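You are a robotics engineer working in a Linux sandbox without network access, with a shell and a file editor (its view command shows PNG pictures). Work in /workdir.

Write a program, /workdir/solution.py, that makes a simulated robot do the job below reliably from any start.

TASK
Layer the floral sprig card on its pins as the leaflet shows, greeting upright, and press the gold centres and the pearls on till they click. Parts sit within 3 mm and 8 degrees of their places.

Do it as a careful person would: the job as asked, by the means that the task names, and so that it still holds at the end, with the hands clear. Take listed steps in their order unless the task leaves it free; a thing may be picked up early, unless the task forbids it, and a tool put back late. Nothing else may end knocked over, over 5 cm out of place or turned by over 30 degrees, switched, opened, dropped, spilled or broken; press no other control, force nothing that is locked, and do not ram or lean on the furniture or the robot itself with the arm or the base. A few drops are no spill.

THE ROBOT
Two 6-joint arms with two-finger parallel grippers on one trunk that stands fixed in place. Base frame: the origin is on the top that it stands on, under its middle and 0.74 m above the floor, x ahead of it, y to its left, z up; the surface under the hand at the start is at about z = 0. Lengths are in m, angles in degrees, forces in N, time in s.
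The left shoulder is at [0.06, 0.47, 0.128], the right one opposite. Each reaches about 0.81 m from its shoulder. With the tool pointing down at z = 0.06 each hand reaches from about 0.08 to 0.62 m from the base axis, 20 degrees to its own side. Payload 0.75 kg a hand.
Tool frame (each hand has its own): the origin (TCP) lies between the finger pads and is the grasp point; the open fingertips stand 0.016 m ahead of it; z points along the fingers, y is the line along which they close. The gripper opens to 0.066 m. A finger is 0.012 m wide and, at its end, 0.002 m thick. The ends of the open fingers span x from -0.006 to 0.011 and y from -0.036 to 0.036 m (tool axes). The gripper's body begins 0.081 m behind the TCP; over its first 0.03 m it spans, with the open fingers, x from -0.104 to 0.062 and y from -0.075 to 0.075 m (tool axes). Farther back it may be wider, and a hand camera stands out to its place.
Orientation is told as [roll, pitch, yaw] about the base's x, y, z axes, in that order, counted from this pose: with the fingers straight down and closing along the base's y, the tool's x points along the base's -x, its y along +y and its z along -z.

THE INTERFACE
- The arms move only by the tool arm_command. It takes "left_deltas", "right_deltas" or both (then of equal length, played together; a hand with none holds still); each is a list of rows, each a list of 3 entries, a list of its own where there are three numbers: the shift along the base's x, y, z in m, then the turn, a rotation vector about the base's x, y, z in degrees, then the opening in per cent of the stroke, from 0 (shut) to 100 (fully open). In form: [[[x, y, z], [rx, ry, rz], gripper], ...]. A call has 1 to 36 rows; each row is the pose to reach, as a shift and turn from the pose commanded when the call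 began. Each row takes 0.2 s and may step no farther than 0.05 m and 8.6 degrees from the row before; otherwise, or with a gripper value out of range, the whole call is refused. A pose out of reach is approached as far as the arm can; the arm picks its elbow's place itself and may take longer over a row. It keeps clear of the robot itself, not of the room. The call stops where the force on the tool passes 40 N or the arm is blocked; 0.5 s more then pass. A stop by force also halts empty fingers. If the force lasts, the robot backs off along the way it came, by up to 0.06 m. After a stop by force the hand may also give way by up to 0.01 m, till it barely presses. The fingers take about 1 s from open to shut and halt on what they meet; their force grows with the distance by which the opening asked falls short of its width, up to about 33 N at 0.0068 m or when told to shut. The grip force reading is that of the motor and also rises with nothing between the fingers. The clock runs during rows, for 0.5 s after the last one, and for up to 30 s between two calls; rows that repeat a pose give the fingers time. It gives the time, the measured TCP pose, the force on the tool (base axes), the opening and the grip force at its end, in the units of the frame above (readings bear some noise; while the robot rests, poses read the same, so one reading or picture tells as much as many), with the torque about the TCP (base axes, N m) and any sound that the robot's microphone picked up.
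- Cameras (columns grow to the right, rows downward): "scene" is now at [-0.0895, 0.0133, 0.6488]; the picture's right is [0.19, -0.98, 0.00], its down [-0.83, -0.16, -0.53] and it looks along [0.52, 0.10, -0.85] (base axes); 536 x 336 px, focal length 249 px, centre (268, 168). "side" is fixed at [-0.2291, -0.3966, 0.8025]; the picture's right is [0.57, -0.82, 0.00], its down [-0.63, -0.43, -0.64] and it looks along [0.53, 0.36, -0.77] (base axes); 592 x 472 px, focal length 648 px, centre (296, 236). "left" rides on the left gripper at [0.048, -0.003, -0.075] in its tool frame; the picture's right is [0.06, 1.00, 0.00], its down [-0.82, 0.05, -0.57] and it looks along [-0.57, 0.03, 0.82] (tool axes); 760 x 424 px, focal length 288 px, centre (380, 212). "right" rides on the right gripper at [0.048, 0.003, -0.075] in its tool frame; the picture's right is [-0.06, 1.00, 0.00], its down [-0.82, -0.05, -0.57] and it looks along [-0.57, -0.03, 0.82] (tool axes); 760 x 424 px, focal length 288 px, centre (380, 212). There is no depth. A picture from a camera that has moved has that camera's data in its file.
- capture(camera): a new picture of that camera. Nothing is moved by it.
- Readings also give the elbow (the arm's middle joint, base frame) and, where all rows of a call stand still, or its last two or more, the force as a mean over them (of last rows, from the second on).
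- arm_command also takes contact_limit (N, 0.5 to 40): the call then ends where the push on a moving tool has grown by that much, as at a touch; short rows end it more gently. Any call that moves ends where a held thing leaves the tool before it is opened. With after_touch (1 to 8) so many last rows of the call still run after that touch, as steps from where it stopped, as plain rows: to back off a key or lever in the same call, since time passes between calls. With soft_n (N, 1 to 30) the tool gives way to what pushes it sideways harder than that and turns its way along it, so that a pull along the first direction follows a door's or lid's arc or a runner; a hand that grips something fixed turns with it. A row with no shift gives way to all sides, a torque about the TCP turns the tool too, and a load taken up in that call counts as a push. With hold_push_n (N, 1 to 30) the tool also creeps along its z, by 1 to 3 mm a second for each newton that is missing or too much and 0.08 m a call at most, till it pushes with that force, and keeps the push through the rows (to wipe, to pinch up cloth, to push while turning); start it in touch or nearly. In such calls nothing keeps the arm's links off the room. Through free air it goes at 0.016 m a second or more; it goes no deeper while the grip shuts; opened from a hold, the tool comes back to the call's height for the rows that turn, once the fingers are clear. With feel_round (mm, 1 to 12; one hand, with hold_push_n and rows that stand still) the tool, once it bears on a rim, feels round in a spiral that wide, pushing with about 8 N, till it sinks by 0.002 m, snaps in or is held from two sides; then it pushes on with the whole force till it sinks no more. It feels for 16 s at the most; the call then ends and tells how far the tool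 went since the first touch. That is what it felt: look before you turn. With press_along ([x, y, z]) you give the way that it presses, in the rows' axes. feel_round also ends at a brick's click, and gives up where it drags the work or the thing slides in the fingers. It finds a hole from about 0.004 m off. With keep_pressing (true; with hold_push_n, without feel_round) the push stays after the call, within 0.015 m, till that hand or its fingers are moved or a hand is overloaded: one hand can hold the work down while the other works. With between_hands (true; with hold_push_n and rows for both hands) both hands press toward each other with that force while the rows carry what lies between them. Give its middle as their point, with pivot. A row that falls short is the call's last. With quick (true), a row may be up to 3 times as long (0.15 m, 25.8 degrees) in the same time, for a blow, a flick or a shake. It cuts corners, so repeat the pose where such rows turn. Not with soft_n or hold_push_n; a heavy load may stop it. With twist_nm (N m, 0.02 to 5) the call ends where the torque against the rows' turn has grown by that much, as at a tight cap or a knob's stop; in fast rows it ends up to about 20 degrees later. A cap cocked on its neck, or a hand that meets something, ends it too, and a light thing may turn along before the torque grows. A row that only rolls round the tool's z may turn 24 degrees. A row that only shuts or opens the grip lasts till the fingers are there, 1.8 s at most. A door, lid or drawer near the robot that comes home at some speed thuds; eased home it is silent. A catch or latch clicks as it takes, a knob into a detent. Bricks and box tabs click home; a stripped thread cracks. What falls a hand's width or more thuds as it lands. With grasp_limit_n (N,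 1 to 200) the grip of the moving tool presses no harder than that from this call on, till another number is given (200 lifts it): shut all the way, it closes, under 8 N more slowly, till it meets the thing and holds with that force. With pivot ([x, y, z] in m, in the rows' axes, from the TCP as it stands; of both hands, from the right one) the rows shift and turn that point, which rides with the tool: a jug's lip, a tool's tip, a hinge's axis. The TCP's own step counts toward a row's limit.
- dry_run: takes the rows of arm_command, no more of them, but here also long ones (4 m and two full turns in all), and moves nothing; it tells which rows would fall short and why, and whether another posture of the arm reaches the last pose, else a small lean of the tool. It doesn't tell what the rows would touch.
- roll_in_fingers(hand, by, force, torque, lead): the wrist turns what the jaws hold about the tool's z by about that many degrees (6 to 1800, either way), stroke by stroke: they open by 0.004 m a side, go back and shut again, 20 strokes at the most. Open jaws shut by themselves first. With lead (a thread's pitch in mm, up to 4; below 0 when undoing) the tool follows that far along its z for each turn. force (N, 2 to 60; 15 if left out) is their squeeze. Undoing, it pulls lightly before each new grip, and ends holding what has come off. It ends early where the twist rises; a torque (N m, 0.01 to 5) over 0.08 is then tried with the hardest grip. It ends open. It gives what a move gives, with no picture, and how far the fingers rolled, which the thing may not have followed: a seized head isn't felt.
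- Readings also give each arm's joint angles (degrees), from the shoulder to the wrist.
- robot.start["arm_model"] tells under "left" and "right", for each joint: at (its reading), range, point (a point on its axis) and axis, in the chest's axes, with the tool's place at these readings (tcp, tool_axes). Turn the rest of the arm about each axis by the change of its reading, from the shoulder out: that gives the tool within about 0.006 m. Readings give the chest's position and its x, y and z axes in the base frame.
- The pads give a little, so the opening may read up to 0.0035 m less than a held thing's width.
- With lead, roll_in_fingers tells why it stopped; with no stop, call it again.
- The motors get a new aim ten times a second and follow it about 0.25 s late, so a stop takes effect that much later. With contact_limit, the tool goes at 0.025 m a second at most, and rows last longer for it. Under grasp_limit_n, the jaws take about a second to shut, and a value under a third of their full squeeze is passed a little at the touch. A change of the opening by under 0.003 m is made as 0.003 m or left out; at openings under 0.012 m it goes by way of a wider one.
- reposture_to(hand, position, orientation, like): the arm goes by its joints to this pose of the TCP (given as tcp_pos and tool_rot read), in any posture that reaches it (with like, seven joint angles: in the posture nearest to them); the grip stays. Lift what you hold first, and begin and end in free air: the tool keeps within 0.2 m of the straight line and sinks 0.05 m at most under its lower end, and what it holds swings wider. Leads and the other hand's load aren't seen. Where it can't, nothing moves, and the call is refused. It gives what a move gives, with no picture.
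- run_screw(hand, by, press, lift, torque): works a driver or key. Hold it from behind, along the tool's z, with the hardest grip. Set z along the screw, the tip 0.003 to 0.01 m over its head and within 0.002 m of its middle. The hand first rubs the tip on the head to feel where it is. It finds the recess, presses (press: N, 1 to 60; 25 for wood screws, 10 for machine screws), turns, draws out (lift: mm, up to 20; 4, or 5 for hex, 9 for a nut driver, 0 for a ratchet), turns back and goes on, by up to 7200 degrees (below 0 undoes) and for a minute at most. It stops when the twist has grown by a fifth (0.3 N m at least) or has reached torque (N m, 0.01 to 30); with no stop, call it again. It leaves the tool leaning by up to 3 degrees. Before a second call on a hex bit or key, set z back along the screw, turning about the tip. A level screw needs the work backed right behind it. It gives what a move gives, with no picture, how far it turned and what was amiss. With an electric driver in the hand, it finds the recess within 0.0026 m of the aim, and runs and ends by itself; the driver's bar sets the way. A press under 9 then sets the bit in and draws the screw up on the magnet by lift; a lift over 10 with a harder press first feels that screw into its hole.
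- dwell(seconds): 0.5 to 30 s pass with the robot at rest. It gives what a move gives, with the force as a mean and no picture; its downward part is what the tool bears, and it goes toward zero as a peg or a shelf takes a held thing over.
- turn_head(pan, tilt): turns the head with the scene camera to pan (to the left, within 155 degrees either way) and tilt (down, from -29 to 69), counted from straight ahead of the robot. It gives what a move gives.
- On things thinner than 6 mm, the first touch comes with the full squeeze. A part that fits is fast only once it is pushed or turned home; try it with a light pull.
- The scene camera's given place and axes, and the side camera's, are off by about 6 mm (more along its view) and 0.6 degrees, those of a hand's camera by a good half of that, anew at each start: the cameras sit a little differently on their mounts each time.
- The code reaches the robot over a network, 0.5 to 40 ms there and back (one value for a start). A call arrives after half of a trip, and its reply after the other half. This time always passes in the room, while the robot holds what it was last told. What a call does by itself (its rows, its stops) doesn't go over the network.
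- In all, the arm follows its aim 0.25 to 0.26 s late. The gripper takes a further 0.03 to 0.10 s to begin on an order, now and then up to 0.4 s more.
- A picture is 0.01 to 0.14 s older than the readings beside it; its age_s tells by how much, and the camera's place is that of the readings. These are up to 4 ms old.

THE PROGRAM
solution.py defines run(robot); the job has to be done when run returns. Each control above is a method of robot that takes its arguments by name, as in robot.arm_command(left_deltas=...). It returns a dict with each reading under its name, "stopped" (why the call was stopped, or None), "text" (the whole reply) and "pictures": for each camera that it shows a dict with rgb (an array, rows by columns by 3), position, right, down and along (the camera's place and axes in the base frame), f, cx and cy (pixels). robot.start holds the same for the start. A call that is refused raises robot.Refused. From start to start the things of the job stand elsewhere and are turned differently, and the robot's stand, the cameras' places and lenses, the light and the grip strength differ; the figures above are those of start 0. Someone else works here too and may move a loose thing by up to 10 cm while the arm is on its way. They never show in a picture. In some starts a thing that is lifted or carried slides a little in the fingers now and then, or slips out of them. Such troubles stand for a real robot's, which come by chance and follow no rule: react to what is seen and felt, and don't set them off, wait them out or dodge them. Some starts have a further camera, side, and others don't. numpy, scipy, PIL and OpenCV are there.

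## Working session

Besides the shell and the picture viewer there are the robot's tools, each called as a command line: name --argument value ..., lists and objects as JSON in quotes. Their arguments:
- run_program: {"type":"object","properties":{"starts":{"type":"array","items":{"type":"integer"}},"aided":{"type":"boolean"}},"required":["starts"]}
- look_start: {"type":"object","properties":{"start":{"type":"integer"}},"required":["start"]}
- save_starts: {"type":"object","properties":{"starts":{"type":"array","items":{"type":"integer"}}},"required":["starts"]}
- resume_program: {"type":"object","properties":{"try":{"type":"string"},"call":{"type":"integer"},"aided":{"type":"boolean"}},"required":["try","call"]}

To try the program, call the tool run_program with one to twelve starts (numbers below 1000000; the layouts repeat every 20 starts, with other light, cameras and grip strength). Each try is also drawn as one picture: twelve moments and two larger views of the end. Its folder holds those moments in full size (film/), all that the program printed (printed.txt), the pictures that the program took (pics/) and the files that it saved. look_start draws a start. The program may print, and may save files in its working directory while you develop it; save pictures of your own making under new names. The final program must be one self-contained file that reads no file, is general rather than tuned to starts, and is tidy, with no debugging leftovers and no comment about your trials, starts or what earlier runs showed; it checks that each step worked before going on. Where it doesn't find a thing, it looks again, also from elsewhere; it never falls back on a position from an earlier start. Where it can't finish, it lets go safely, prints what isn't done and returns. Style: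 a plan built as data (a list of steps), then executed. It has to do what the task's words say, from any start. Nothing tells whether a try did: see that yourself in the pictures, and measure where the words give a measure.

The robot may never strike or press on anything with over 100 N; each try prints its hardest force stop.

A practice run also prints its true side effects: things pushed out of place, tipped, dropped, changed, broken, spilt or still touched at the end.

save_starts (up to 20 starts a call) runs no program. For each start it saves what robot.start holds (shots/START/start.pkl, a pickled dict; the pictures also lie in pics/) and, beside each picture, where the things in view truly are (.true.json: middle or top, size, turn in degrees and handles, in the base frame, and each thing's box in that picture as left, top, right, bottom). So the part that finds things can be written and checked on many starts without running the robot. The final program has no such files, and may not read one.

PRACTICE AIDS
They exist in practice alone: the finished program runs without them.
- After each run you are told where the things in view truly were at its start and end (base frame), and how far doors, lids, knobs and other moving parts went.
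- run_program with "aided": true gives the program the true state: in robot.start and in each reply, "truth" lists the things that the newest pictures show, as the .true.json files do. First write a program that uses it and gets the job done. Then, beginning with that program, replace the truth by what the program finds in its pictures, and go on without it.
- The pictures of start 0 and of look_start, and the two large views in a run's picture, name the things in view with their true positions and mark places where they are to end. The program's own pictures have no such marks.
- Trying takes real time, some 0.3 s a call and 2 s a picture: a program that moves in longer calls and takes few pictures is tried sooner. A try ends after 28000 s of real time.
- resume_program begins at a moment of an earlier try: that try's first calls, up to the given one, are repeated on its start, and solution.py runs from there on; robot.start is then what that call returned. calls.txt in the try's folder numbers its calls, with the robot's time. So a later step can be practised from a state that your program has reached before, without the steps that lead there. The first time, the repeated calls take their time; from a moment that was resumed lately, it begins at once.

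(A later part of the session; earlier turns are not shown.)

```bash
cd /workdir; cat src/g_parts.py src/h_plan.py
```

```text
# ---------------------------------------------------------------- taking and threading the small parts

BODY = np.array([(x, y * side, -97) for x, y in ((-107, 40), (-30, 75), (25, 75), (62, 25)) for side in (1, -1)])


AIMS = 0.7 * np.array([(0, 0), (0, 0), (0, 1), (0, -1), (1, 0), (-1, 0)])   # tried in turn after misses


@dataclass
class Hold:
    """How a kind of part is held."""
    yaws: tuple         # of the hand on the part, in degrees
    height: float       # of the fingertips above the part's underside
    force: float
    squeeze: float      # how far the fingers may close beyond the part's width
    play: float         # how far it may slide in the fingers before it is taken anew
    depth: float = 6.5  # how far below the pins' tips it is let go
    soft: bool = False


def clearance(hand, opening, points):
    """The least distance from the points to the fingers and the gap between them."""
    x, y, z = apply(inverse(hand), points).T
    back = np.maximum(-z, 0)
    outside = [np.maximum(x - 4.85 - 0.19 * back, -4.85 - 0.375 * back - x), abs(y) - opening / 2 - 2.14 - 0.49 * back, z]
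    return np.linalg.norm(np.maximum(outside, 0), axis=0).min(initial=99)


def strain(arm, hand, opening, obstacles):
    """How awkward this pose is for the arm."""
    q = arm.posture(raised(hand, 70 - hand[2, 3]))
    if q is None:
        return np.inf
    body = apply(hand, BODY)
    to_leaflet = np.min(215 + 0.45 * body[:, 2] - body[:, 1])
    return (25 * ramp(q[2], 58 * DEG, 22 * DEG) ** 2 + 0.2 * abs(q[5]) + 10 * ramp(to_leaflet, 12, -10)
            + 10 * ramp(clearance(hand, opening, obstacles), 7, 0) ** 2)


def symmetries(thing):
    """The turns that leave the thing looking the same."""
    period = 2 * np.pi if thing.shape.printed else max(thing.shape.period, 20 * DEG)
    return [pose(rot=turn(z=angle)) for angle in np.arange(round(2 * np.pi / period)) * period]


def obstacles_round(bench, thing, where):
    """Points of what the fingers might meet when they hold the thing there."""
    points = np.vstack([bench.stands, *(apply(other.pose, other.shape.points) for other in bench.known(thing))])
    return points[np.linalg.norm((points - where[:3, 3])[:, :2], axis=1) > 8]


def choose_grasp(bench, step, thing):
    """The arm, the hand's pose on the thing, and the thing's width there."""
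    turns, release, best = symmetries(thing), step.release(thing), (np.inf,)
    here, there = (obstacles_round(bench, thing, where) for where in (thing.pose, release))
    for lean, yaw, arm in product((0, 6, -6, 12, -12, 18, -18), np.multiply(step.hold.yaws, DEG), bench.arms.values()):
        if abs(lean) / 20 >= best[0]:
            break
        middle, width = thing.shape.span(np.array([0, 0, step.hold.height]), yaw)
        grasp = down(middle, yaw) @ pose(rot=turn(y=lean * DEG))
        picks = [strain(arm, thing.pose @ t @ grasp, width + 14, here) for t in turns]
        places = [strain(arm, release @ t @ grasp, width + 8, there) for t in turns]
        cost = min(picks) + min(places) + abs(lean) / 20
        if cost < best[0]:
            best = cost, arm, turns[np.argmin(picks)] @ grasp, width
    if len(best) == 1:
        raise Trouble('it is out of reach')
    return best[1:]


def choose_target(bench, step, arm):
    """The held thing's target, turned by its symmetry to suit the hand."""
    release = step.release(arm.held)
    there = obstacles_round(bench, arm.held, release)
    return step.target(arm.held) @ min(
        symmetries(arm.held), key=lambda t: strain(arm, release @ t @ inverse(arm.grip), arm.opening + 9, there))


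def find_again(bench, arm, thing):
    """Looks at a thing that the hand has come for, which may have been moved meanwhile."""
    view = bench.look(arm)
    if not bench.examine(view, thing, 25):
        bench.lose(thing, thing.pose[:3, 3])
        raise Trouble('it is not where it was')
    return view


def pick(bench, step, thing):
    """Takes the thing from where it lies. Returns the arm that holds it."""
    hold = step.hold
    arm, grasp, width = choose_grasp(bench, step, thing)

    def goal():
        hand = thing.pose @ grasp
        return raised(hand, max(0, bench.floor(hand[:3, 3]) + 0.2 + 4.85 * abs(hand[2, 0]) - hand[2, 3]))

    bench.make_way(arm)
    arm.carry(raised(goal(), 35), 60)
    view = find_again(bench, arm, thing)
    if thing.shape.printed and ink_skew(view, thing) < -0.15:
        thing.pose = thing.pose @ pose(rot=turn(z=np.pi))
        raise Trouble('it lies the other way round')
    arm.travel(raised(goal(), 5), opening=width + 14)
    if not bench.look(arm).matches[thing].good(0.35):
        raise Trouble('it is not where it was')
    arm.settle(goal(), (0.9, 1, 2, 2), tries=4)
    arm.squeeze(hold.force, width - hold.squeeze)
    if not width - hold.squeeze + (-3 if hold.soft else 1) < arm.opening < width + 4:
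        raise Trouble('the fingers missed it')
    arm.squash, arm.origin = min(1, (arm.opening + 0.8) / width) if hold.soft else 1, arm.hand
    arm.note_grip(replace(thing, doubt=spread(0.8, 0.4, 2, 2) + thing.doubt))
    arm.grip[1, 3] = inverse(grasp)[1, 3]
    arm.grip_doubt[1, :] = arm.grip_doubt[:, 1] = np.eye(6)[1] * (0.8 if hold.soft else 0.2) ** 2
    if not arm.lift(step.top + 4 - thing.pose[2, 3] if thing.placed else 8):
        raise Trouble('it would not come up')
    bench.take(arm, thing)
    arm.travel(raised(arm.hand, 20))
    check_grip(bench, arm)
    return arm


def set_down(bench, arm):
    """Lays the held thing on a bare spot of the mat."""
    thing, height = arm.held, MAT_TOP + 1.5 + max(0, -inverse(arm.grip)[2, 3])
    taken = np.vstack([bench.stands, bench.card.footprint() * 1.1, *(other.footprint() for other in bench.known())])
    tree, fingers = cKDTree(taken[:, :2]), [(x, y * (arm.opening / 2 + 8), 0) for x in (-6, 6) for y in (-1, 1)]
    points = np.vstack([apply(inverse(thing.pose), thing.footprint()), apply(inverse(arm.grip), fingers)])

    def drawback(spot):
        room = tree.query(apply(spot, points)[:, :2], distance_upper_bound=20)[0].min()
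        return np.linalg.norm((spot - arm.hand)[:2, 3]) / 150 + 4 * ramp(room, 20, 5) if room > 5 else np.inf

    spots = [pose((x, y, MAT_TOP), turn(z=yaw * 45 * DEG)) for x, y, yaw in product(range(-260, 261, 10), range(-55, 146, 10), range(8))]
    costs, best = np.array([drawback(spot) for spot in spots]), (np.inf, None)
    for k in np.argsort(costs):
        if costs[k] >= best[0]:
            break
        cost = costs[k] + strain(arm, hand_for(arm, spots[k], height), arm.opening + 9, taken)
        best = (cost, spots[k]) if cost < best[0] else best
    spot = best[1]
    if spot is None:
        raise Trouble('there is no room to set it down')
    arm.carry(hand_for(arm, spot, height + 8))
    bench.look(arm)
    arm.settle(hand_for(arm, spot, height), (3, 1, 3, 5), tries=4, stride=4)
    thing.pose, thing.slack = spot, (0.1, 0.1)
    bench.rough.add(thing)
    let_go(arm)


def fetch(bench, step, thing):
    """Brings the thing over its pins. Returns the arm that holds it and the thing's target."""
    arm = next((arm for arm in bench.arms.values() if arm.held is thing), None) or pick(bench, step, thing)
    target = choose_target(bench, step, arm)
    if not has_slid(arm, step.hold):
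        arm.carry(hand_for(arm, target, step.top + 8))
        check_grip(bench, arm)
    if has_slid(arm, step.hold):
        set_down(bench, arm)
        raise Trouble('it slid in the fingers')
    return arm, target


def has_slid(arm, hold):
    slide = difference(inverse(arm.grip), inverse(arm.first_grip))
    return abs(slide[2]) > hold.play or np.hypot(*slide[:2]) > 2 * hold.play or np.hypot(*slide[3:5]) > 25 * DEG


def check_grip(bench, arm, touched=False):
    view = bench.look(arm, touched=touched)
    if not view.matches[arm.held].good(0.35):
        raise Trouble('it does not show in the fingers')
    return view


def hand_for(arm, target, height):
    """The hand's pose that has the held thing over its target, with its underside at that height."""
    return raised(target, height - target[2, 3]) @ inverse(arm.grip)


def astray(arm, target):
    """How far the held thing's worst hole is from its pin, and the height of its highest hole."""
    holes = arm.held.shape.holes
    now = apply(arm.hand @ arm.grip, holes)
    return np.linalg.norm((now - apply(target, holes))[:, :2], axis=1).max(), now[:, 2].max()


def aim(bench, arm, step, target):
    """Holds the thing just above its pins. Returns the target that it is aimed at."""
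    target = nudged(target, np.r_[AIMS[step.misses % len(AIMS)], 0, 0, 0, 0])
    lever = max(np.linalg.norm(arm.held.shape.holes, axis=1).max(), 6)
    for attempt in range(6):
        before, point, entry = arm.q, arm.grip[:3, 3], hand_for(arm, target, step.top - 1)
        above = np.clip(apply(arm.hand, point)[2] - step.top + 1, 3.5, 5.5)
        tolerance = (0.35 if attempt else 0.8, 1.3, min(2, 60 / lever), 14 / lever)
        met = arm.settle(arm.swung(entry, above, point), tolerance, point, tries=6)
        if attempt and met and abs(arm.q - before).max() < 0.35 * DEG:
            break
        if not bench.shows_card(check_grip(bench, arm)):
            raise Astray('the card does not show where it should')
    return target


def enter(bench, arm, step, target):
    """Lowers the held thing on its pins. Returns whether it went on them."""
    holes = arm.held.shape.holes
    first = apply(arm.grip, holes)[:, 2]
    depth = max(4.5, step.hold.depth - max(0, step.hold.height - inverse(arm.grip)[2, 3]))
    for goal in (4.5, *np.arange(depth, depth + 5, 1.5)):
        arm.swing(step.top - goal - astray(arm, target)[1], arm.grip[:3, 3])
        check_grip(bench, arm, touched=True)
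        off, height = astray(arm, target)
        if height < step.top - depth + 1.3 or np.max(first - apply(arm.grip, holes)[:, 2]) > 1.5:
            break
    return height < step.top - 3 and off < 3


def let_go(arm):
    arm.held = None
    arm.fingers(arm.opening + 9)
    arm.lift(6)
    arm.travel(raised(arm.hand, 25))
    arm.fingers(60)


def verify(bench, arm, thing, target):
    """Looks whether the thing that was let go lies in its place. Returns the picture that shows it."""
    bench.rough.add(thing)
    for shift in (0, 25):
        if shift:
            arm.travel(arm.hand @ pose((-shift, 0, -shift)))
        view = bench.look(arm)
        if thing not in bench.rough or bench.examine(view, thing, 0):
            break
    else:
        bench.lose(thing, target[:3, 3])
        raise Trouble('it is not on its pins')
    error = difference(thing.pose, target)
    yaw = wrapped(heading(thing.pose) - heading(target), thing.shape.period) * (thing.shape.period > 1)
    if np.hypot(*error[:2]) > 2.5 or error[2] > 3 or abs(yaw) > 5 * DEG:
        raise Trouble('it sits askew')
    return view


def thread(bench, step, thing):
    """Takes a part and leaves it on its pins. Returns the arm that did so and the part's target."""
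    arm, target = fetch(bench, step, thing)
    aimed, arm.clicked = aim(bench, arm, step, target), False
    try:
        if not enter(bench, arm, step, aimed):
            step.misses += 1
            raise Trouble('it missed its pins')
    except Trouble:
        if not arm.clicked:     # a cap that snaps on is reported as having left the fingers
            raise
    thing.pose, thing.doubt, thing.slack = target, spread(0.5, 1.5, 3, 3), (1.5, 3)
    thing.placed, thing.fast = True, arm.clicked
    let_go(arm)
    return arm, target


def lay(bench, step, thing):
    arm, target = thread(bench, step, thing)
    verify(bench, arm, thing, target)


def press_home(bench, step, thing):
    """Presses ever harder on a cap with the shut fingers, till it clicks."""
    top, point = raised(step.target(thing), thing.shape.top), np.zeros(3)
    obstacles = obstacles_round(bench, thing, top)

    def effort(way):
        arm, goal = way
        return strain(arm, goal, 0, obstacles) + np.linalg.norm(difference(goal, arm.hand) / [400, 400, 400, 4, 4, 4])

    arm, goal = min(((arm, down(top[:3, 3], yaw * 15 * DEG)) for arm in bench.arms.values() for yaw in range(24)), key=effort)
    bench.make_way(arm)
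    arm.carry(raised(goal, 12), 30)
    if not bench.shows_card(bench.look(arm)):
        raise Astray('the card does not show where it should')
    arm.fingers(0)
    arm.settle(arm.swung(goal, 3, point), (0.8, 1.5, 2, 10))
    arm.swing(top[2, 3] - 1 - arm.hand[2, 3], point)
    start, arm.clicked = arm.q, False
    for force in (8, 16, 22, 27, 32):
        with suppress(Trouble):
            arm.push(start, force)
        if arm.clicked:
            break
    thing.fast, felt = arm.clicked, arm.hand[2, 3] > top[2, 3] - 2.5
    arm.push(arm.q, 0)
    arm.lift(6)
    arm.travel(raised(arm.hand, 20), opening=60)
    if not (thing.fast or felt):
        bench.lose(thing, top[:3, 3])
        raise Trouble('it is not on its pin')
    if not thing.fast:
        raise Trouble('it did not click')


def press_on(bench, step, thing):
    """Sets a cap on its pin and presses it home."""
    if not thing.placed:
        thread(bench, step, thing)
    if not thing.fast:
        press_home(bench, step, thing)


# ---------------------------------------------------------------- the plan

@dataclass
class Step:
    action: object
    part: str
    hold: Hold
    pins: tuple
    seat: float         # height of the part's underside when it is home
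    angle: float = 0    # degrees
    thing: Thing = None
    misses: int = 0

    @property
    def top(self):
        return max(PINS[pin][2] for pin in self.pins)

    def target(self, thing):
        middle = np.mean([PINS[pin] for pin in self.pins], axis=0) - thing.shape.holes.mean(axis=0)
        return pose((*middle[:2], self.seat), turn(z=self.angle * DEG))

    def release(self, thing):
        """The thing's pose when it is let go."""
        return raised(self.target(thing), self.top - self.hold.depth - self.seat)

    def __str__(self):
        return self.part + f' ({self.pins[0]} pin)' * (len(self.pins) == 1)


STEM = Hold((0, 180), height=-1.5, force=7, squeeze=4.5, play=6)
LEAVES = Hold((0,), height=-1.5, force=6, squeeze=4.5, play=5)
LARGE = Hold((-18, 18), height=3.5, force=12, squeeze=5, play=4, soft=True)
SMALL = Hold((-18, 18), height=4, force=12, squeeze=3.5, play=3.5, depth=6, soft=True)
BANNER = Hold((0, 180), height=-0.5, force=8, squeeze=4.5, play=4)
CAP = Hold((0,), height=5.5, force=20, squeeze=6.5, play=3, depth=4.5)

PLAN = [
    Step(lay_panel, 'panel', None, tuple(PINS), 14.3),
    Step(lay, 'stem', STEM, ('pink', 'orange', 'yellow'), 16.3),
    Step(lay, 'leaves', LEAVES, ('pink',), 19.4, 108),
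    Step(lay, 'leaves', LEAVES, ('orange',), 19.4, 82),
    Step(lay, 'leaves', LEAVES, ('yellow',), 19.4, 64.6),
    Step(lay, 'large pink', LARGE, ('pink',), 21.9, 0),
    Step(lay, 'large orange', LARGE, ('orange',), 21.9, 18),
    Step(lay, 'large yellow', LARGE, ('yellow',), 21.9, 36),
    Step(lay, 'small pink', SMALL, ('pink',), 25.6, 36),
    Step(lay, 'small orange', SMALL, ('orange',), 25.6, 54),
    Step(lay, 'small yellow', SMALL, ('yellow',), 25.6, 0),
    Step(press_on, 'centre', CAP, ('pink',), 29.3),
    Step(press_on, 'centre', CAP, ('orange',), 29.3),
    Step(press_on, 'centre', CAP, ('yellow',), 29.3),
    Step(lay, 'banner', BANNER, ('left', 'right'), 16.3),
    Step(press_on, 'pearl', CAP, ('left',), 21.3),
    Step(press_on, 'pearl', CAP, ('right',), 21.3),
]
TRIES = 12


def part_for(bench, step):
    """Of the loose parts that fit the step, the one farthest from the robot."""
    loose = [thing for thing in bench.parts() if thing.name.startswith(step.part) and not thing.placed]
    return max(loose, key=lambda thing: -np.inf if thing.pose is None else thing.pose[1, 3])


def regroup(bench, arm):
    """Takes the hand back from the work, and sees what it still holds."""
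    thing, where = arm.held, arm.hand[:3, 3]
    if thing is bench.panel:
        seen = arm.opening > 0.3
    else:
        seen = thing and bench.look(arm, touched=True).matches[thing].good(0.35)
    if thing and not seen:
        if thing is not bench.panel and where[2] > 45:
            set_down(bench, arm)
        arm.held = None
        bench.lose(thing, where)
    if arm.hand[2, 3] < CRUISE - 15:
        if not arm.held:
            arm.fingers(arm.opening + 9)
        if arm.held or arm.hand[2, 2] < -0.9:
            arm.lift(max(6, 44 - arm.hand[2, 3]))
        else:
            arm.travel(arm.hand @ pose((0, 0, -30)), speed=10)


def carry_out(bench, step):
    lost = 0
    for attempt in range(TRIES):
        try:
            step.thing = step.thing or part_for(bench, step)
            if step.thing.pose is None and not bench.search(step.thing):
                lost += 1
                raise Trouble('it was not found')
            return step.action(bench, step, step.thing)
        except Trouble as trouble:
            print(f'{step}: {trouble}')
            if lost > 1:
                break
            for arm in bench.arms.values():
                with suppress(Trouble):
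                    regroup(bench, arm)
                    if isinstance(trouble, Astray) and arm.held:
                        bench.take_bearings(arm)
    raise Trouble(f'{step} failed {attempt + 1} times')


def leave(bench):
    """Sets down what is still held where it was taken from, and takes the hands away."""
    for arm in bench.arms.values():
        with suppress(Trouble):
            if arm.held:
                arm.carry(raised(arm.origin, 6))
                let_go(arm)
        with suppress(Trouble):
            bench.park(arm)


def run(robot):
    bench, steps = Bench(robot), [replace(step) for step in PLAN]
    try:
        bench.get_ready()
        while steps:
            carry_out(bench, steps[0])
            print(f'{steps.pop(0)}: done')
    except Trouble as trouble:
        print(f'Gave up: {trouble}. Not done: {", ".join(map(str, steps))}.')
    finally:
        leave(bench)
```

```bash
cd /workdir; cat src/c_vision.py
```

```text
# ---------------------------------------------------------------- pictures

# Lowest and highest hue in degrees, and least and full strength, of the log colours.
HUES = {'pink': (-8, 40, 0.12, 0.7), 'orange': (-60, -35, 0.12, 0.95), 'yellow': (-95, -66, 0.12, 1.15),
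        'gold': (-95, -52, 0.42, 1.15), 'green': (-155, -108, 0.12, 0.6)}


def log_colour(rgb):
    """Log red over green, log blue over green and log brightness."""
    logs = np.log(np.float32(rgb) + 6)
    return np.stack([logs[..., 0] - logs[..., 1], logs[..., 2] - logs[..., 1], logs.mean(-1)], -1)


def grey_of(rgb):
    """The colour that the grey things have in this picture."""
    colours = log_colour(cv2.GaussianBlur(rgb, (0, 0), 1))[::2, ::2].reshape(-1, 3)
    colours = colours[colours[:, 2] > 4.4]
    grey = np.array([0, 0.06, 0])
    for radius in (0.15, 0.07, 0.04, 0.04):
        grey = np.median(colours[np.hypot(*(colours - grey).T[:2]) < radius], axis=0)
    return np.float32(grey)


def hue_match(colour, seen, slack=0):
    low, high = HUES[colour][:2]
    hue = np.arctan2(seen[..., 1], seen[..., 0]) / DEG
    return ramp(hue + slack, low - 5, low + 5) * ramp(hue - slack, high + 5, high - 5)


def rim_match(colour, inside, outside):
    """How much two colours look like the two sides of the rim of a thing of that colour (0 to 1)."""
    strength, lighter = np.hypot(inside[..., 0], inside[..., 1]), inside[..., 2] - outside[..., 2]
    beside = np.hypot(outside[..., 0], outside[..., 1])
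    if colour == 'ink':
        return ramp((inside - outside) @ [1, -1, 0], 0.05, 0.12) * ramp(beside, 0.25, 0.15)
    if colour == 'dark':
        return ramp(lighter, -0.25, -0.55)
    if colour == 'navy':
        return ramp(lighter, -0.12, -0.3) * ramp(inside[..., 1] - inside[..., 0], 0, 0.08)
    if colour == 'white':
        return ramp(strength, 0.28, 0.18) * np.maximum(ramp(lighter, 0.06, 0.18), ramp(beside, 0.1, 0.3))
    if colour == 'pearl':
        jump = np.hypot((inside - outside) @ [1, -1, 0] / 0.08, lighter / 0.4)
        return ramp(strength, 0.4, 0.28) * ramp(inside @ [1, -1, 0], -0.02, 0.04) * ramp(jump, 0.45, 1)
    if colour == 'grey':
        return ramp(strength, 0.2, 0.1) * ramp(outside[..., 0] - outside[..., 1], 0.12, 0.25)
    contrast = 0.55 * ramp(np.linalg.norm(inside - outside, axis=-1), 0.05, 0.16)
    if colour == 'gold':        # it mirrors what lies beside it, but for the blue
        on_yellow = ramp(outside[..., 1], -0.6, -0.8)
        ends = np.maximum((1 - on_yellow) * ramp((outside - inside)[..., 1], 0.08, 0.25), on_yellow * contrast)
        return ramp(inside[..., 1], -0.15, -0.4) * ramp(inside[..., 0], 0, 0.12) * ends
    kept = np.sum(inside[..., :2] * outside[..., :2], axis=-1) / (strength ** 2 + 1e-6)
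    return hue_match(colour, inside, 8) * ramp(strength - HUES[colour][2], 0, 0.13) * np.maximum(ramp(kept, 0.8, 0.55), contrast)


def sample(image, px):
    return cv2.remap(image, np.float32(px[..., 0]), np.float32(px[..., 1]), cv2.INTER_LINEAR)


def fill(mask, px, value=1):
    cv2.fillPoly(mask, [np.int32(np.clip(px, -3e4, 3e4) * 16)], value, shift=4)


class View:
    """One picture, with the pose of its camera as far as it is known."""

    def __init__(self, picture, grey, camera):
        self.rgb = np.float32(picture['rgb'])
        self.colours = log_colour(cv2.GaussianBlur(self.rgb, (0, 0), 0.7)) - grey
        self.camera, self.matches = camera, defaultdict(Match)
        self.focal, self.centre = picture['f'], np.array([picture['cx'], picture['cy']]) - 0.5
        self.free = np.pad(np.ones(np.subtract(self.rgb.shape[:2], 2), np.float32), 1)

    def balance(self, points):
        """Makes the colour that most of these points have the grey one. Returns the change."""
        px = self.project(points)[None]
        seen = sample(self.colours, px)[sample(self.free, px) > 0.5]
        change = np.median(seen, axis=0) if len(seen) > 40 else np.zeros(3, np.float32)
        self.colours -= change
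        return change

    def project(self, points):
        local = apply(inverse(self.camera), points)
        return self.centre + self.focal * local[:, :2] / np.maximum(local[:, 2:], 5)

    def plan(self, where, xs, ys):
        """The colours on a grid in the level plane of that pose, and where they are in plain view."""
        grid = np.stack(np.meshgrid(xs, ys), -1)
        px = self.project(apply(where, at_height(grid.reshape(-1, 2), 0))).reshape(grid.shape)
        return sample(self.colours, px), sample(self.free, px)

    def on_level(self, px, z):
        """Where the rays through these pixels meet the height z."""
        rays = at_height((np.atleast_2d(px) - self.centre) / self.focal, 1) @ self.camera[:3, :3].T
        return self.camera[:3, 3] + rays * (z - self.camera[2, 3]) / np.minimum(rays[:, 2:], -0.02)

    def eye(self, where):
        return apply(inverse(where), self.camera[:3, 3])

    def cover(self, shape, where):
        return self.project(apply(where, shape.cover(self.eye(where))))

    def share(self, thing):
        """How much of the thing's outline is in plain view."""
        return sample(self.free, self.cover(thing.shape, thing.pose)[None]).mean()

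    def without(self, things):
        """This view with the things blanked out."""
        view = copy(self)
        view.free = self.free.copy()
        for thing in things:
            fill(view.free, self.cover(thing.shape, thing.pose), 0)
        return view

    def distance(self, thing):
        return np.linalg.norm((thing.pose - self.camera)[:3, 3])

    def hide_fingers(self, hand, opening):
        rows, columns = self.free.shape
        for side in Fingers(max(opening - 0.6, 0)).sides:
            knee, *tip, back = self.project(apply(hand, side))
            outward = np.sign(knee[0] - tip[0][0])
            knee = knee + 0.6 * (knee - tip[0])
            border = knee + [outward * columns, -40]
            far = back + 8 * (back - tip[-1])
            fill(self.free, np.array([border, knee, *tip, far, [border[0], 9 * rows]]), 0)

    def find_edges(self, px, normals, colour, reach, free):
        """For each pixel, how far along its normal the colour ends, and whether it does."""
        steps = np.arange(-reach - 3, reach + 4)
        lines = px[:, None] + steps[None, :, None] * normals[:, None]
        seen, clear = sample(self.colours, lines), sample(free, lines)

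        def shifted(values, k):
            return values[:, 3 + k:len(steps) - 3 + k]

        score = np.minimum(np.minimum(shifted(clear, -3), shifted(clear, 3)), shifted(clear, 0))
        for k in (2, 3):
            score = np.minimum(score, rim_match(colour, shifted(seen, -k), shifted(seen, k)))
        slope = np.linalg.norm(shifted(seen, 1) - shifted(seen, -1), axis=-1)
        score = score * (0.3 + 0.7 * slope / (np.max(slope * (score > 0.3), axis=1, keepdims=True) + 1e-6))
        best = np.argmax(score * (1 - 0.5 * abs(steps[3:-3]) / (reach + 1)), axis=1)
        found = score[np.arange(len(best)), best] > 0.25
        offsets = steps[3:-3][best].astype(float)
        for _ in range(2):
            profile = sample(self.rgb, px[:, None] + (offsets[:, None] + np.linspace(-3, 3, 13))[..., None] * normals[:, None])
            outside = profile[:, -2:].mean(1)
            jump = profile[:, :2].mean(1) - outside
            key = jump - 0.6 * jump.mean(1, keepdims=True) * (colour in (*HUES, 'ink', 'pearl'))
            share = np.einsum('nkc,nc->nk', profile - outside[:, None], key) / (np.sum(jump * key, 1)[:, None] + 1e-6)
            offsets += np.clip(0.5 * np.clip(share[:, 1:-1], -0.3, 1.3).sum(1) - 2.75, -1.5, 1.5)
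        return offsets, found & (np.linalg.norm(jump, axis=1) > 15)

    def trace(self, thing, reach, free):
        """Points of the thing's outline that show, each with the pixel and normal of the edge found there."""
        points, ways = thing.shape.outline(self.eye(thing.pose))
        px = self.project(apply(thing.pose, points))
        depth = apply(inverse(self.camera) @ thing.pose, points)[:, 2]
        shown = (sample(free, px[None])[0] > 0.5) & (depth > 20)
        points, ways, px = points[shown], ways[shown], px[shown]
        if not shown.any():
            return points, px, px, 0
        normals = unit(self.project(apply(thing.pose, points + 0.1 * ways)) - px) @ [[0, 1], [-1, 0]]
        offsets, found = self.find_edges(px, normals, thing.colour, reach, free)
        return points[found], (px + offsets[:, None] * normals)[found], normals[found], shown.sum()

    def misfit(self, where, points, px, normals):
        """Pixels from the outline to its edges, and their change with a shift of each point."""
        world = apply(where, points)
        local = apply(inverse(self.camera), world)
        slopes = np.c_[normals, -np.sum(normals * local[:, :2], 1) / local[:, 2]] * self.focal / local[:, 2:]
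        return np.sum((px - self.project(world)) * normals, 1), slopes @ self.camera[:3, :3].T, world


@dataclass
class Match:
    """How well a thing's outline lies on the edges of a picture."""
    shown: int = 0
    hits: int = 0

    def good(self, share=0.5, least=12):
        return self.hits >= max(least, share * self.shown)


def reaches_for(pixels):
    """How far to look for edges in each round of a fit."""
    return [reach for reach in (40, 28, 20, 14, 10, 7, 5, 3, 3) if reach <= max(pixels, 5)]


def align(view, things, camera_doubt, pivot, reaches):
    """Fits the camera and the things to the picture, each as far as its doubt allows.

    The camera's doubt is that of a twist about the pivot. Returns the twist
    that was made, the doubt that is left of it, and each thing's match.
    """
    mount = inverse(pose(pivot)) @ view.camera
    priors = [pose(pivot)] + [thing.pose for thing in things]
    weights = [np.linalg.inv(d + 1e-12 * np.eye(6)) for d in [camera_doubt] + [thing.doubt for thing in things]]
    twists = np.zeros((len(priors), 6))
    matches = {thing: Match() for thing in things}
    for reach in reaches:
        free, traces = view.free.copy(), {}
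        for thing in sorted(things, key=lambda t: -t.summit):
            traces[thing] = view.trace(thing, reach, free)
            fill(free, view.cover(thing.shape, thing.pose), 0)
        scale = max(0.45, (reach - 1.5) / 3.5)
        for _ in range(3):
            normal, pull = np.zeros((twists.size, twists.size)), np.zeros(twists.size)
            for k, weight in enumerate(weights):
                normal[6 * k:6 * k + 6, 6 * k:6 * k + 6] = weight
                pull[6 * k:6 * k + 6] = -weight @ twists[k]
            for k, thing in enumerate(things, 1):
                errors, slopes, world = view.misfit(thing.pose, *traces[thing][:3])
                halo = thing.shape.halo
                uneven = errors - np.clip(np.median(errors) if len(errors) else 0, -halo, halo)
                matches[thing] = Match(traces[thing][3], int(np.sum(abs(uneven) < 1.0)))
                rows = np.c_[-slopes, -np.cross(world - pivot - twists[0, :3], slopes),
                             slopes, np.cross(world - thing.pose[:3, 3], slopes)]
                trust = 0.4 / (scale ** 2 + uneven ** 2)
                weighted = trust[:, None] * (rows - trust @ rows * halo ** 2 / (1 + halo ** 2 * trust.sum()))
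                index = np.r_[:6, 6 * k:6 * k + 6]
                normal[np.ix_(index, index)] += rows.T @ weighted
                pull[index] += errors @ weighted
            doubts = np.linalg.inv(normal)
            twists += (doubts @ pull).reshape(-1, 6)
            view.camera = nudged(priors[0], twists[0]) @ mount
            for k, thing in enumerate(things, 1):
                thing.pose = nudged(priors[k], twists[k])
    for k, thing in enumerate(things, 1):
        thing.doubt = doubts[6 * k:6 * k + 6, 6 * k:6 * k + 6]
    return twists[0], doubts[:6, :6], matches


def fit(view, thing, pixels):
    """Fits one thing to a picture whose camera is known, from so many pixels away. Returns its match."""
    return align(view, [thing], spread(0, 0, 0, 0), np.zeros(3), reaches_for(pixels))[2][thing]


def evidence(colour, seen, free):
    """How much each point of a top view has that colour."""
    strength = np.hypot(seen[..., 0], seen[..., 1])
    if colour in HUES:
        return hue_match(colour, seen) * ramp(strength + 0.08, *HUES[colour][2:])
    plain = (strength < 0.08) & (free > 0)
    level = np.median(seen[plain, 2]) if plain.any() else 0
    plain = np.float32(plain & (abs(seen[..., 2] - level) < 0.2))
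    level += cv2.GaussianBlur(plain * (seen[..., 2] - level), (0, 0), 15) / (cv2.GaussianBlur(plain, (0, 0), 15) + 0.01)
    if colour == 'pearl':
        return ramp(seen @ [1, -1, 0], 0.03, 0.1) * ramp(strength, 0.3, 0.2) * ramp(seen[..., 2] - level, -0.5, -0.2)
    if colour == 'white':
        return ramp(seen[..., 2] - level, 0.02, 0.25) * ramp(strength, 0.28, 0.15)
    return ramp(seen[..., 2] - level, -0.15, -0.5) * ramp(seen[..., 1] - seen[..., 0], -0.05, 0.08)


def spot(view, thing, middle, radius, height, others=(), yaw=0, play=np.pi):
    """Seeks the thing lying level within the radius of that middle. Returns a score (0 to 1) and its pose."""
    size = np.linalg.norm(thing.shape.points[:, :2], axis=1).max()
    cell = max(0.5, size / 40, np.max(radius) / 220)
    level, pad = height + 0.7 * thing.shape.top, int((size + 12) / cell)
    half = np.int32(np.broadcast_to(radius, 2) / cell)
    grid = np.stack(np.meshgrid(*(np.arange(-h - pad, h + pad + 1) for h in half)), -1) * cell + middle[:2]
    px = view.project(at_height(grid.reshape(-1, 2), level)).reshape(grid.shape)
    taken = np.zeros_like(view.free)
    for other in others:
        fill(taken, view.cover(other.shape, other.pose))
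    free, vacant = sample(view.free, px), 1 - sample(cv2.dilate(taken, np.ones((3, 3))), px)
    shows = np.float32(evidence(thing.colour, sample(view.colours, px), free * vacant) * free * vacant)
    unprinted = np.hypot(*np.mgrid[-pad:pad + 1, -pad:pad + 1]) * cell >= thing.shape.printed
    band = cv2.getStructuringElement(cv2.MORPH_ELLIPSE, (2 * int(max(4 / cell, 2)) + 1,) * 2)
    play, best = min(play, thing.shape.period / 2), (0, None)
    for turned in np.arange(-play, play, min(3 / size, 0.12)):
        where = pose([*middle[:2], height], turn(z=yaw + turned))
        inside = np.zeros((2 * pad + 1,) * 2, np.float32)
        fill(inside, (view.on_level(view.cover(thing.shape, where), level) - where[:3, 3])[:, :2] / cell + pad)
        own, around = inside * unprinted, cv2.dilate(inside, band) - inside
        scores = cv2.matchTemplate(shows, own / own.sum() - 0.8 * around / around.sum(), cv2.TM_CCORR)
        _, score, _, place = cv2.minMaxLoc(scores)
        if score > best[0]:
            best = (score, nudged(where, np.r_[(place - half) * cell, 0, 0, 0, 0]))
    return best



def ink_skew(view, thing):
    """Above 0 where the print's tall letters point to the thing's top, below 0 where it is upside down."""
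    heights = np.arange(-7, 7.1, 0.25)
    seen, free = view.plan(raised(thing.pose, thing.shape.top), np.arange(-28, 28, 0.4), heights)
    light = seen[:, free.min(axis=0) > 0.5, 2]
    if light.shape[1] < 20:
        return 0
    dark, bright = np.percentile(light, (25, 95))
    ink = ramp(light, (dark + bright) / 2, bright).sum(axis=1) + 1e-6
    heights -= np.average(heights, weights=ink)
    return np.average(heights ** 3, weights=ink) / np.average(heights ** 2, weights=ink) ** 1.5


def printed_ring(view):
    """The ring that is printed on the laid panel, as a thing to take bearings from."""
    view = view.without(Thing('pin', 'gold', cap_shape(3.5, top, 1), 0, pose((x, y, 1))) for x, y, top in PINS.values())
    level, corner = pose((0, 0, PANEL_TOP)), np.array([-70, -52])
    warmth = cv2.GaussianBlur(view.plan(level, *(np.arange(c, -c, 0.5) for c in corner))[0] @ [1, -1, 0], (0, 0), 1.2)
    rims = cv2.findContours(np.uint8(warmth > np.percentile(warmth, 35) + 0.11), cv2.RETR_LIST, cv2.CHAIN_APPROX_NONE)[0]
    edges = [along_edges(at_height(corner + rim[::-4, 0] / 2, 0), 2.2) for rim in rims if len(rim) > 100]
    if not edges:
        return None
    ring = Thing('ring', 'ink', Ink(*map(np.vstack, zip(*edges))), PANEL_TOP, level, spread(0.15, 0.1, 0.1, 0.15), placed=True)
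    _, px, normals, _ = view.trace(ring, 3, view.free)
    points, onward = (view.on_level(p, PANEL_TOP) - level[:3, 3] for p in (px, px + normals @ [[0, -1], [1, 0]]))
    return replace(ring, shape=Ink(points, unit(onward - points))) if len(points) > 40 else None
```

```bash
cd /workdir; cat src/d_arm.py
```

```text
# ---------------------------------------------------------------- the arms

STROKE = 66.1
CRUISE = 62                     # the height at which the fingertips clear everything
JOINTS = [0, 1, 3, 4, 5, 6]
TIP = pose((3.3, 0, 16))        # the fingertips in the tool's frame
UPRIGHT = np.diag([-1, 1, -1])  # the tool's axes when its angles read zero


def down(p, yaw):
    """The hand pointing down at p, with its camera toward yaw."""
    return pose(p, turn(z=yaw) @ np.diag([1, -1, -1]))


def camera_pose(picture):
    axes = np.transpose([picture['right'], picture['down'], picture['along']])
    return pose(1e3 * np.array(picture['position']), Rotation.from_matrix(axes).as_matrix())


class Chain:
    """An arm's kinematics, as its motors read them."""

    def __init__(self, start, side, from_base):
        model = start['arm_model'][side]
        chest = from_base @ pose(1e3 * np.array(start['chest position']), np.transpose(start['chest axes']))
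        self.zero, self.range = (np.array(model[key])[JOINTS] * DEG for key in ('at', 'range'))
        self.points = apply(chest, 1e3 * np.array(model['point'])[JOINTS])
        self.axes = unit(np.array(model['axis'])[JOINTS]) @ chest[:3, :3].T
        self.sense = np.sign(self.axes[0, 2])       # the arms are mirror images
        tool = Rotation.from_matrix(np.transpose(model['tool_axes'])).as_matrix()
        self.tip = chest @ pose(1e3 * np.array(model['tcp']), tool) @ TIP

    def at(self, q):
        """The hand's pose and its Jacobian."""
        moved, points, axes = np.eye(4), [], []
        for point, axis, rot in zip(self.points, self.axes, Rotation.from_rotvec(self.axes * (q - self.zero)[:, None]).as_matrix()):
            points.append(apply(moved, point))
            axes.append(moved[:3, :3] @ axis)
            moved = moved @ pose(point - rot @ point, rot)
        hand = moved @ self.tip
        return hand, np.c_[np.cross(axes, hand[:3, 3] - points), axes].T


def solve(kinematics, goal, q):
    """Joint angles near q that give the goal, or None."""
    scale = np.array([1, 1, 1, 200, 200, 200])
    for _ in range(40):
        hand, jacobian = kinematics(q)
        error, jacobian = difference(goal, hand) * scale, jacobian * scale[:, None]
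        if abs(error).max() < 0.005:
            return q
        step = np.linalg.solve(jacobian.T @ jacobian + 0.1 * np.eye(6), jacobian.T @ error)
        q = q + step / max(1, abs(step).max() / 0.3)
    return None


class Errors:
    """How far the hand truly lies from its reading: a Gaussian process over the joint angles."""
    FIXED = np.square(np.r_[[2 * DEG] * 6, [2 * DEG] * 6, [1.5] * 3, [0.5 * DEG] * 3, 10, 10, 2, 0.2 * DEG, 0.2 * DEG, DEG])

    def __init__(self):
        self.angles, self.rows, self.values = np.zeros((0, 6)), np.zeros((0, 6, 24)), np.zeros(0)
        self.gram, self.inverse, self.weights = np.zeros((0, 0)), np.zeros((0, 0)), np.zeros((0, 24))

    @staticmethod
    def basis(hand, jacobian):
        """The effect of joint offsets, of sag, and of offsets of the tool and of the card."""
        weight_arm = jacobian[2] - np.cross(jacobian[3:].T, 120 * hand[:3, 2])[:, 2]
        card = np.eye(6)
        card[:3, 3:] = np.cross(np.eye(3), hand[:3, 3]).T
        return np.c_[jacobian, jacobian * weight_arm / [400, 400, 300, 80, 80, 80], np.kron(np.eye(2), hand[:3, :3]), card]

    def kernel(self, q, angles, ages):
        apart = np.linalg.norm((angles - q) * [1, 1, 1, 1, 1, 0.5], axis=1)
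        local = (0.5 * DEG) ** 2 * np.exp(-0.5 * (apart / 0.7) ** 2) + (0.08 * DEG) ** 2 * np.exp(-apart / 0.4)
        local += (0.03 * DEG) ** 2 * np.exp(-ages / 2)
        return self.FIXED + local[:, None] * (np.arange(24) < 6)

    def links(self, q, age):
        return self.kernel(q, self.angles, np.arange(len(self.angles))[::-1] + age)

    def mean(self, q, basis):
        return basis @ np.sum(self.links(q, 0) * self.weights, axis=0)

    def doubt(self, q, basis):
        shared = (self.rows * self.links(q, 1)[:, None]).reshape(-1, 24) @ basis.T
        return basis * self.kernel(q, q[None], np.zeros(1)) @ basis.T - shared.T @ self.inverse @ shared

    def learn(self, q, basis, error, twist, before, after):
        """Takes in a fit that moved the estimate by twist, to error, and narrowed its doubt from before to after."""
        gains, axes = np.linalg.eigh(np.linalg.inv(after) - np.linalg.inv(before))
        roots = np.sqrt(np.maximum(gains, 1e-4))
        rows = roots[:, None] * axes.T @ basis
        value = roots * (axes.T @ error) + axes.T @ np.linalg.solve(before, twist) / roots
        shared = (self.rows * self.links(q, 1)[:, None]).reshape(-1, 24) @ rows.T
        own = rows * self.kernel(q, q[None], np.zeros(1)) @ rows.T + np.eye(6)
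        self.gram = np.block([[self.gram, shared], [shared.T, own]])
        self.angles, self.values = np.vstack([self.angles, q]), np.r_[self.values, value]
        self.rows = np.concatenate([self.rows, rows[None]])
        self.inverse = np.linalg.inv(self.gram)
        self.weights = np.einsum('nij,ni->nj', self.rows, np.linalg.solve(self.gram, self.values).reshape(-1, 6))


class Arm:
    """Moves a hand to true poses, through the friction in its joints."""
    # How far the command leads a joint that turns backward, and one that turns forward, at 500 mm of reach.
    LEADS = np.array([[-0.14, -1.9, -0.8, -0.2, -0.2, -0.15], [0.18, -0.35, -0.1, 0.35, 0.4, 0.2]]) * DEG
    LEAD_RANGE = np.array([0.25, 0.7, 0.5, 0.6, 0.6, 0.3]) * DEG
    SHAKE = np.array([0.8, -0.8, 0.5, -0.4, 0]) * DEG       # leaves a wrist joint in the middle of its play
    STIFFNESS = np.array([43, 265, 227, 10, 37, 10])        # N m for each radian
    BENT = np.where(np.arange(6) == 2, 25 * DEG, -np.inf)   # keeps the elbow on its side of the stretched arm
    WRIST = np.isin(np.arange(6), (3, 4))
    FINE = ([3, 4, 5], [1, 3, 4, 5], [1, 2, 3, 4, 5], [0, 1, 2, 3, 4, 5])

    def __init__(self, robot, side, from_base):
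        self.robot, self.side, self.from_base = robot, side, from_base
        self.chain, self.errors = Chain(robot.start, side, from_base), Errors()
        self.leads = self.LEADS.copy()
        self.read(robot.start)
        self.order, self.asked = self.q, STROKE         # commanded angles and opening
        self.adrift = True                              # whether the commanded pose is known only roughly
        self.mount = self.grey = None                   # the camera in the hand's frame; its colour cast
        self.held = self.grip = self.grip_doubt = None  # the thing in the fingers; its pose in the hand's frame
        self.squash = 1.0                               # the share of its width that the fingers leave it
        self.origin = self.first_grip = None            # the hand's pose and the grip when it took the thing
        self.clicked = False                            # whether a click was heard in one of its moves

    def read(self, reply):
        rot = Rotation.from_euler('xyz', reply[f'{self.side}_tool_rot'], degrees=True).as_matrix() @ UPRIGHT
        tip = self.from_base @ pose(1e3 * np.array(reply[f'{self.side}_tcp_pos']), rot) @ TIP
        angles = np.array(reply[f'{self.side}_joint angles'])[JOINTS] * DEG
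        solved = solve(self.chain.at, tip, angles)
        self.q = angles if solved is None else solved
        self.opening = 1e3 * reply[f'{self.side}_width']

    def truly(self, q):
        """The hand's true pose at these readings, and its Jacobian."""
        hand, jacobian = self.chain.at(q)
        return nudged(hand, self.errors.mean(q, Errors.basis(hand, jacobian))), jacobian

    @property
    def hand(self):
        return self.truly(self.q)[0]

    def carried(self):
        """The held thing as it now is in the fingers."""
        hand = self.hand
        shape = self.held.shape.gripped(unit(self.grip[1, :3] * [1, 1, 0]), self.squash)
        return replace(self.held, shape=shape, pose=hand @ self.grip, doubt=turned_doubt(self.grip_doubt, hand[:3, :3]))

    def note_grip(self, thing):
        """Takes the held thing to be where this copy of it is."""
        hand = self.hand
        self.grip, self.grip_doubt = inverse(hand) @ thing.pose, turned_doubt(thing.doubt, hand[:3, :3].T)

    def doubt(self):
        return self.errors.doubt(self.q, Errors.basis(*self.chain.at(self.q)))

    def learn(self, hand, twist, before, after):
        read, jacobian = self.chain.at(self.q)
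        self.errors.learn(self.q, Errors.basis(read, jacobian), difference(hand, read), twist, before, after)

    def posture(self, goal):
        """Joint angles for the goal that keep well within the arm's range, or None."""
        out = (goal[:3, 3] - 216 * goal[:3, 2] - self.chain.points[0])[:2]
        waist = np.arctan2(-out[0], out[1])
        roll = wrapped(waist - np.arctan2(goal[0, 0], -goal[1, 0]))
        q = solve(self.truly, goal, np.array([self.chain.sense * waist, 20 * DEG, 80 * DEG, 0, 80 * DEG, self.chain.sense * roll]))
        if q is None:
            return None
        q[5] = wrapped(q[5])
        low, high = self.chain.range.T + np.array([[8, 8, 22, 8, 8, 12], [-8, -6, -15, -8, -6, -12]]) * DEG
        return q if np.all((low < q) & (q < high)) else None

    def tool(self, q):
        """The TCP's pose in the base frame, as it is read at these angles."""
        return inverse(self.from_base) @ self.chain.at(q)[0] @ inverse(TIP)

    def load(self, q):
        """By how much the arm's weight scales the leads."""
        reach = np.linalg.norm((apply(self.chain.at(q)[0], (0, 0, -150)) - self.chain.points[0])[:2]) / 500
        return np.array([[1, reach, (1 + reach) / 2, 1, 1, 1], np.ones(6)])

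    def eased(self):
        """Commanded angles at which friction surely holds each joint where it is."""
        low, high = self.leads * self.load(self.q)
        return self.q + np.clip(self.order - self.q, 0.7 * low + 0.3 * high, 0.3 * low + 0.7 * high)

    def note_leads(self, ways, shaken=False):
        """Learns from the lead that is left after each joint was sent the given way or was shaken."""
        misses = (self.order - self.q) / self.load(self.q) - self.leads
        self.leads += 0.4 * np.clip(misses, -0.5 * DEG, 0.5 * DEG) * np.array([ways < 0, ways > 0]) * ~self.WRIST
        self.leads += 0.4 * np.clip(misses.mean(axis=0), -DEG, DEG) * shaken
        self.leads = self.LEADS + np.clip(self.leads - self.LEADS, -self.LEAD_RANGE, self.LEAD_RANGE)
        self.leads[0] = np.minimum(self.leads[0], self.leads[1] - 0.15 * DEG)

    def anchor(self):
        """Sets the commanded pose outright, as rows only shift it. The hand must be in free air."""
        if not self.adrift:
            return
        order = self.eased()
        tool = self.tool(order)
        with suppress(self.robot.Refused):
            self.read(self.robot.reposture_to(
                hand=self.side, position=(tool[:3, 3] / 1e3).tolist(), like=np.insert(order / DEG, 2, 0).tolist(),
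                orientation=Rotation.from_matrix(tool[:3, :3] @ UPRIGHT).as_euler('xyz', degrees=True).tolist()))
            self.order, self.adrift = order, False

    def send(self, orders, openings=None, **options):
        """Plays rows of commanded joint angles, with one opening or with one for each row."""
        openings = np.broadcast_to(self.asked if openings is None else np.clip(openings, 0, STROKE), len(orders))
        start = self.tool(self.order)
        deltas = [difference(self.tool(q), start) for q in orders]
        rows = [[(d[:3] / 1e3).tolist(), (d[3:] / DEG).tolist(), 100 * float(w) / STROKE] for d, w in zip(deltas, openings)]
        try:
            reply = self.robot.arm_command(**{f'{self.side}_deltas': rows}, **options)
        except self.robot.Refused as refusal:
            raise Trouble(f'the {self.side} arm refused a move: {refusal}') from None
        before = self.q
        self.read(reply)
        self.clicked |= any(sound in str(reply.get('heard')) for sound in ('click', 'snap'))
        self.order, self.asked = orders[-1], openings[-1]
        if reply['stopped']:        # the command is now the pose at the stop, from which the arm has since sagged
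            self.order, self.adrift = before if abs(self.q - before).max() < 1.5 * DEG else self.q, True
            raise Trouble(f"the {self.side} arm was stopped: {reply['stopped']}")

    def follow(self, poses, openings=None):
        """Goes through poses that lie close together, one in each row."""
        q, lead, orders = self.q, self.order - self.q, []
        for goal in poses:
            before, q = q, solve(self.truly, goal, np.maximum(q, self.BENT))
            if q is None or np.any((q < self.chain.range[:, 0]) | (q > self.chain.range[:, 1])):
                raise Trouble(f'the {self.side} arm cannot reach {goal[:3, 3].round()}')
            low, high = self.leads * self.load(q)
            lead = np.clip(lead + 10 * (q - before), low, high)
            orders.append(q + lead)
        openings = np.broadcast_to(self.asked if openings is None else openings, len(orders))
        orders, openings = orders + orders[-1:], np.r_[openings, openings[-1]]
        for k in range(0, len(orders), 36):
            self.send(orders[k:k + 36], openings[k:k + 36])
        self.note_leads(1.0 * (lead >= high) - (lead <= low))

    def travel(self, *goals, opening=None, speed=36):
        """Goes through the goals along straight lines, to within a few millimetres."""
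        poses = [self.hand]
        for goal in goals:
            start = poses[-1]
            first, last = self.posture(start), self.posture(goal)
            yaw = wrapped(np.arctan2(goal[1, 0], goal[0, 0]) - np.arctan2(start[1, 0], start[0, 0]))
            swing = 0
            if first is not None and last is not None and max(abs(first[3]), abs(last[3])) < 1:
                by_joints = self.chain.sense * (last - first) @ [1, 0, 0, 0, 0, -1]
                yaw, swing = by_joints + wrapped(yaw - by_joints), abs(last - first).max()
            way = difference(goal, pose(start[:3, 3], turn(z=yaw) @ start[:3, :3]))
            turning = max(abs(yaw) + np.linalg.norm(way[3:]), swing)
            count = int(1.25 * max(np.linalg.norm(way[:3]) / speed, turning / (6.5 * DEG))) + 2
            pace = np.minimum(np.minimum(np.arange(count) + 1.5, np.arange(count)[::-1] + 0.5), max(1, count / 6))
            for share in np.cumsum(pace) / pace.sum():
                rot = turn(z=(share - 1) * yaw) @ turn(*share * way[3:]) @ turn(z=yaw) @ start[:3, :3]
                poses.append(pose(start[:3, 3] + share * way[:3], rot))
        self.follow(poses[1:], opening)

    def carry(self, goal, opening=None):
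        """Goes to the goal over the top of everything."""
        if self.hand[2, 3] > 44:
            self.anchor()
        ways = [raised(end, CRUISE - end[2, 3]) for end in (self.hand, goal) if end[2, 3] < CRUISE - 8]
        self.travel(*ways, goal, opening=opening)

    def settle(self, goal, tolerance, point=(0, 0, 0), tries=8, stride=np.inf, shake=True):
        """Brings a point of the hand to where the goal puts it, moving as few joints as will do.

        The tolerance holds for the place across and in height (mm), and for lean and yaw (degrees).
        No step changes the height by more than the stride. Returns whether the tolerance was met.
        """
        scale = np.repeat(tolerance, [2, 1, 2, 1]) * [1, 1, 1, DEG, DEG, DEG]
        for attempt in range(tries + 1):
            hand, jacobian = self.truly(self.q)
            jacobian[:3] += np.cross(jacobian[3:].T, hand[:3, :3] @ point).T
            error, jacobian = difference(goal @ pose(point), hand @ pose(point)) / scale, jacobian / scale[:, None]
            met = max(np.hypot(*error[:2]), np.hypot(*error[3:5]), abs(error[2]), abs(error[5])) < 1
            if met or attempt == tries:
                return met
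            error[2] = np.clip(error[2], -stride / scale[2], stride / scale[2])
            for joints in self.FINE:
                step, firm = np.zeros(6), np.array([3, 3, 1, 1, 1, 1])
                step[joints] = np.linalg.lstsq(jacobian[:, joints] * firm[:, None], error * firm, rcond=None)[0]
                left = error - jacobian @ step
                if max(np.hypot(*left[3:5]), abs(left).max()) < 0.85:
                    break
            step *= np.linalg.norm(jacobian * step, axis=0) > 0.4
            self.shift(step / max(1, abs(step).max() / (3 * DEG)), shake)

    def shift(self, step, shake=False):
        """Turns joints by small angles; those with none are eased so that friction holds them."""
        low, high = self.leads * self.load(self.q)
        shaken = self.WRIST & (step != 0) & shake
        lead = np.where(shaken, (low + high) / 2, np.where(step > 0, high, low))
        first, last = (np.where(step != 0, self.q + lead + share * step, self.eased()) for share in (0.5, 1))
        orders = np.array([first] + [last] * (4 if shaken.any() else 1))
        self.send(orders + np.outer(self.SHAKE[:len(orders)], shaken))
        self.note_leads(np.sign(step), shaken)

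    def lift(self, height):
        """Rises straight up in small steps, as is needed to come off a pin. Returns whether the hand followed."""
        goal = raised(self.hand, height)
        self.settle(goal, (2, 2.5, 3, 3), stride=3.5, tries=3 + int(height / 3), shake=False)
        return goal[2, 3] - self.hand[2, 3] < max(2.5, height / 2)

    def rise(self, point):
        """The hand's twist that comes of raising a point of it by 1 mm with the shoulder alone."""
        hand, jacobian = self.truly(self.q)
        gain = (jacobian[:3, 1] + np.cross(jacobian[3:, 1], hand[:3, :3] @ point))[2]
        return jacobian[:, 1] / gain, 1 / gain

    def swung(self, goal, height, point):
        """The pose at that height above the goal from which the shoulder alone brings the hand to it."""
        return nudged(goal, self.rise(point)[0] * height)

    def swing(self, height, point):
        """Changes the height by the shoulder alone, which keeps the hand on a sure arc."""
        self.shift(np.eye(6)[1] * height * self.rise(point)[1])

    def push(self, start, force):
        """Presses straight down with about that force from the angles at the start."""
        torque = -force * self.truly(start)[1][2] / 1e3
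        low, high = self.leads * self.load(start)
        order = start + np.interp(torque, (-1, 1), (0, 1)) * (high - low) + low + torque / self.STIFFNESS
        self.send(np.linspace(self.order, order, 5)[[1, 2, 3, 4, 4]])

    def fingers(self, opening):
        self.send([self.eased()] * 3, opening)

    def squeeze(self, force, opening=0):
        """Shuts the fingers to that opening, but with no more than that force."""
        for _ in range(5):
            before = self.opening
            with suppress(Trouble):     # a part that gives way is reported as having left the fingers
                self.send([self.eased()] * 4, opening, grasp_limit_n=force)
                if before - self.opening < 0.3:
                    break
```

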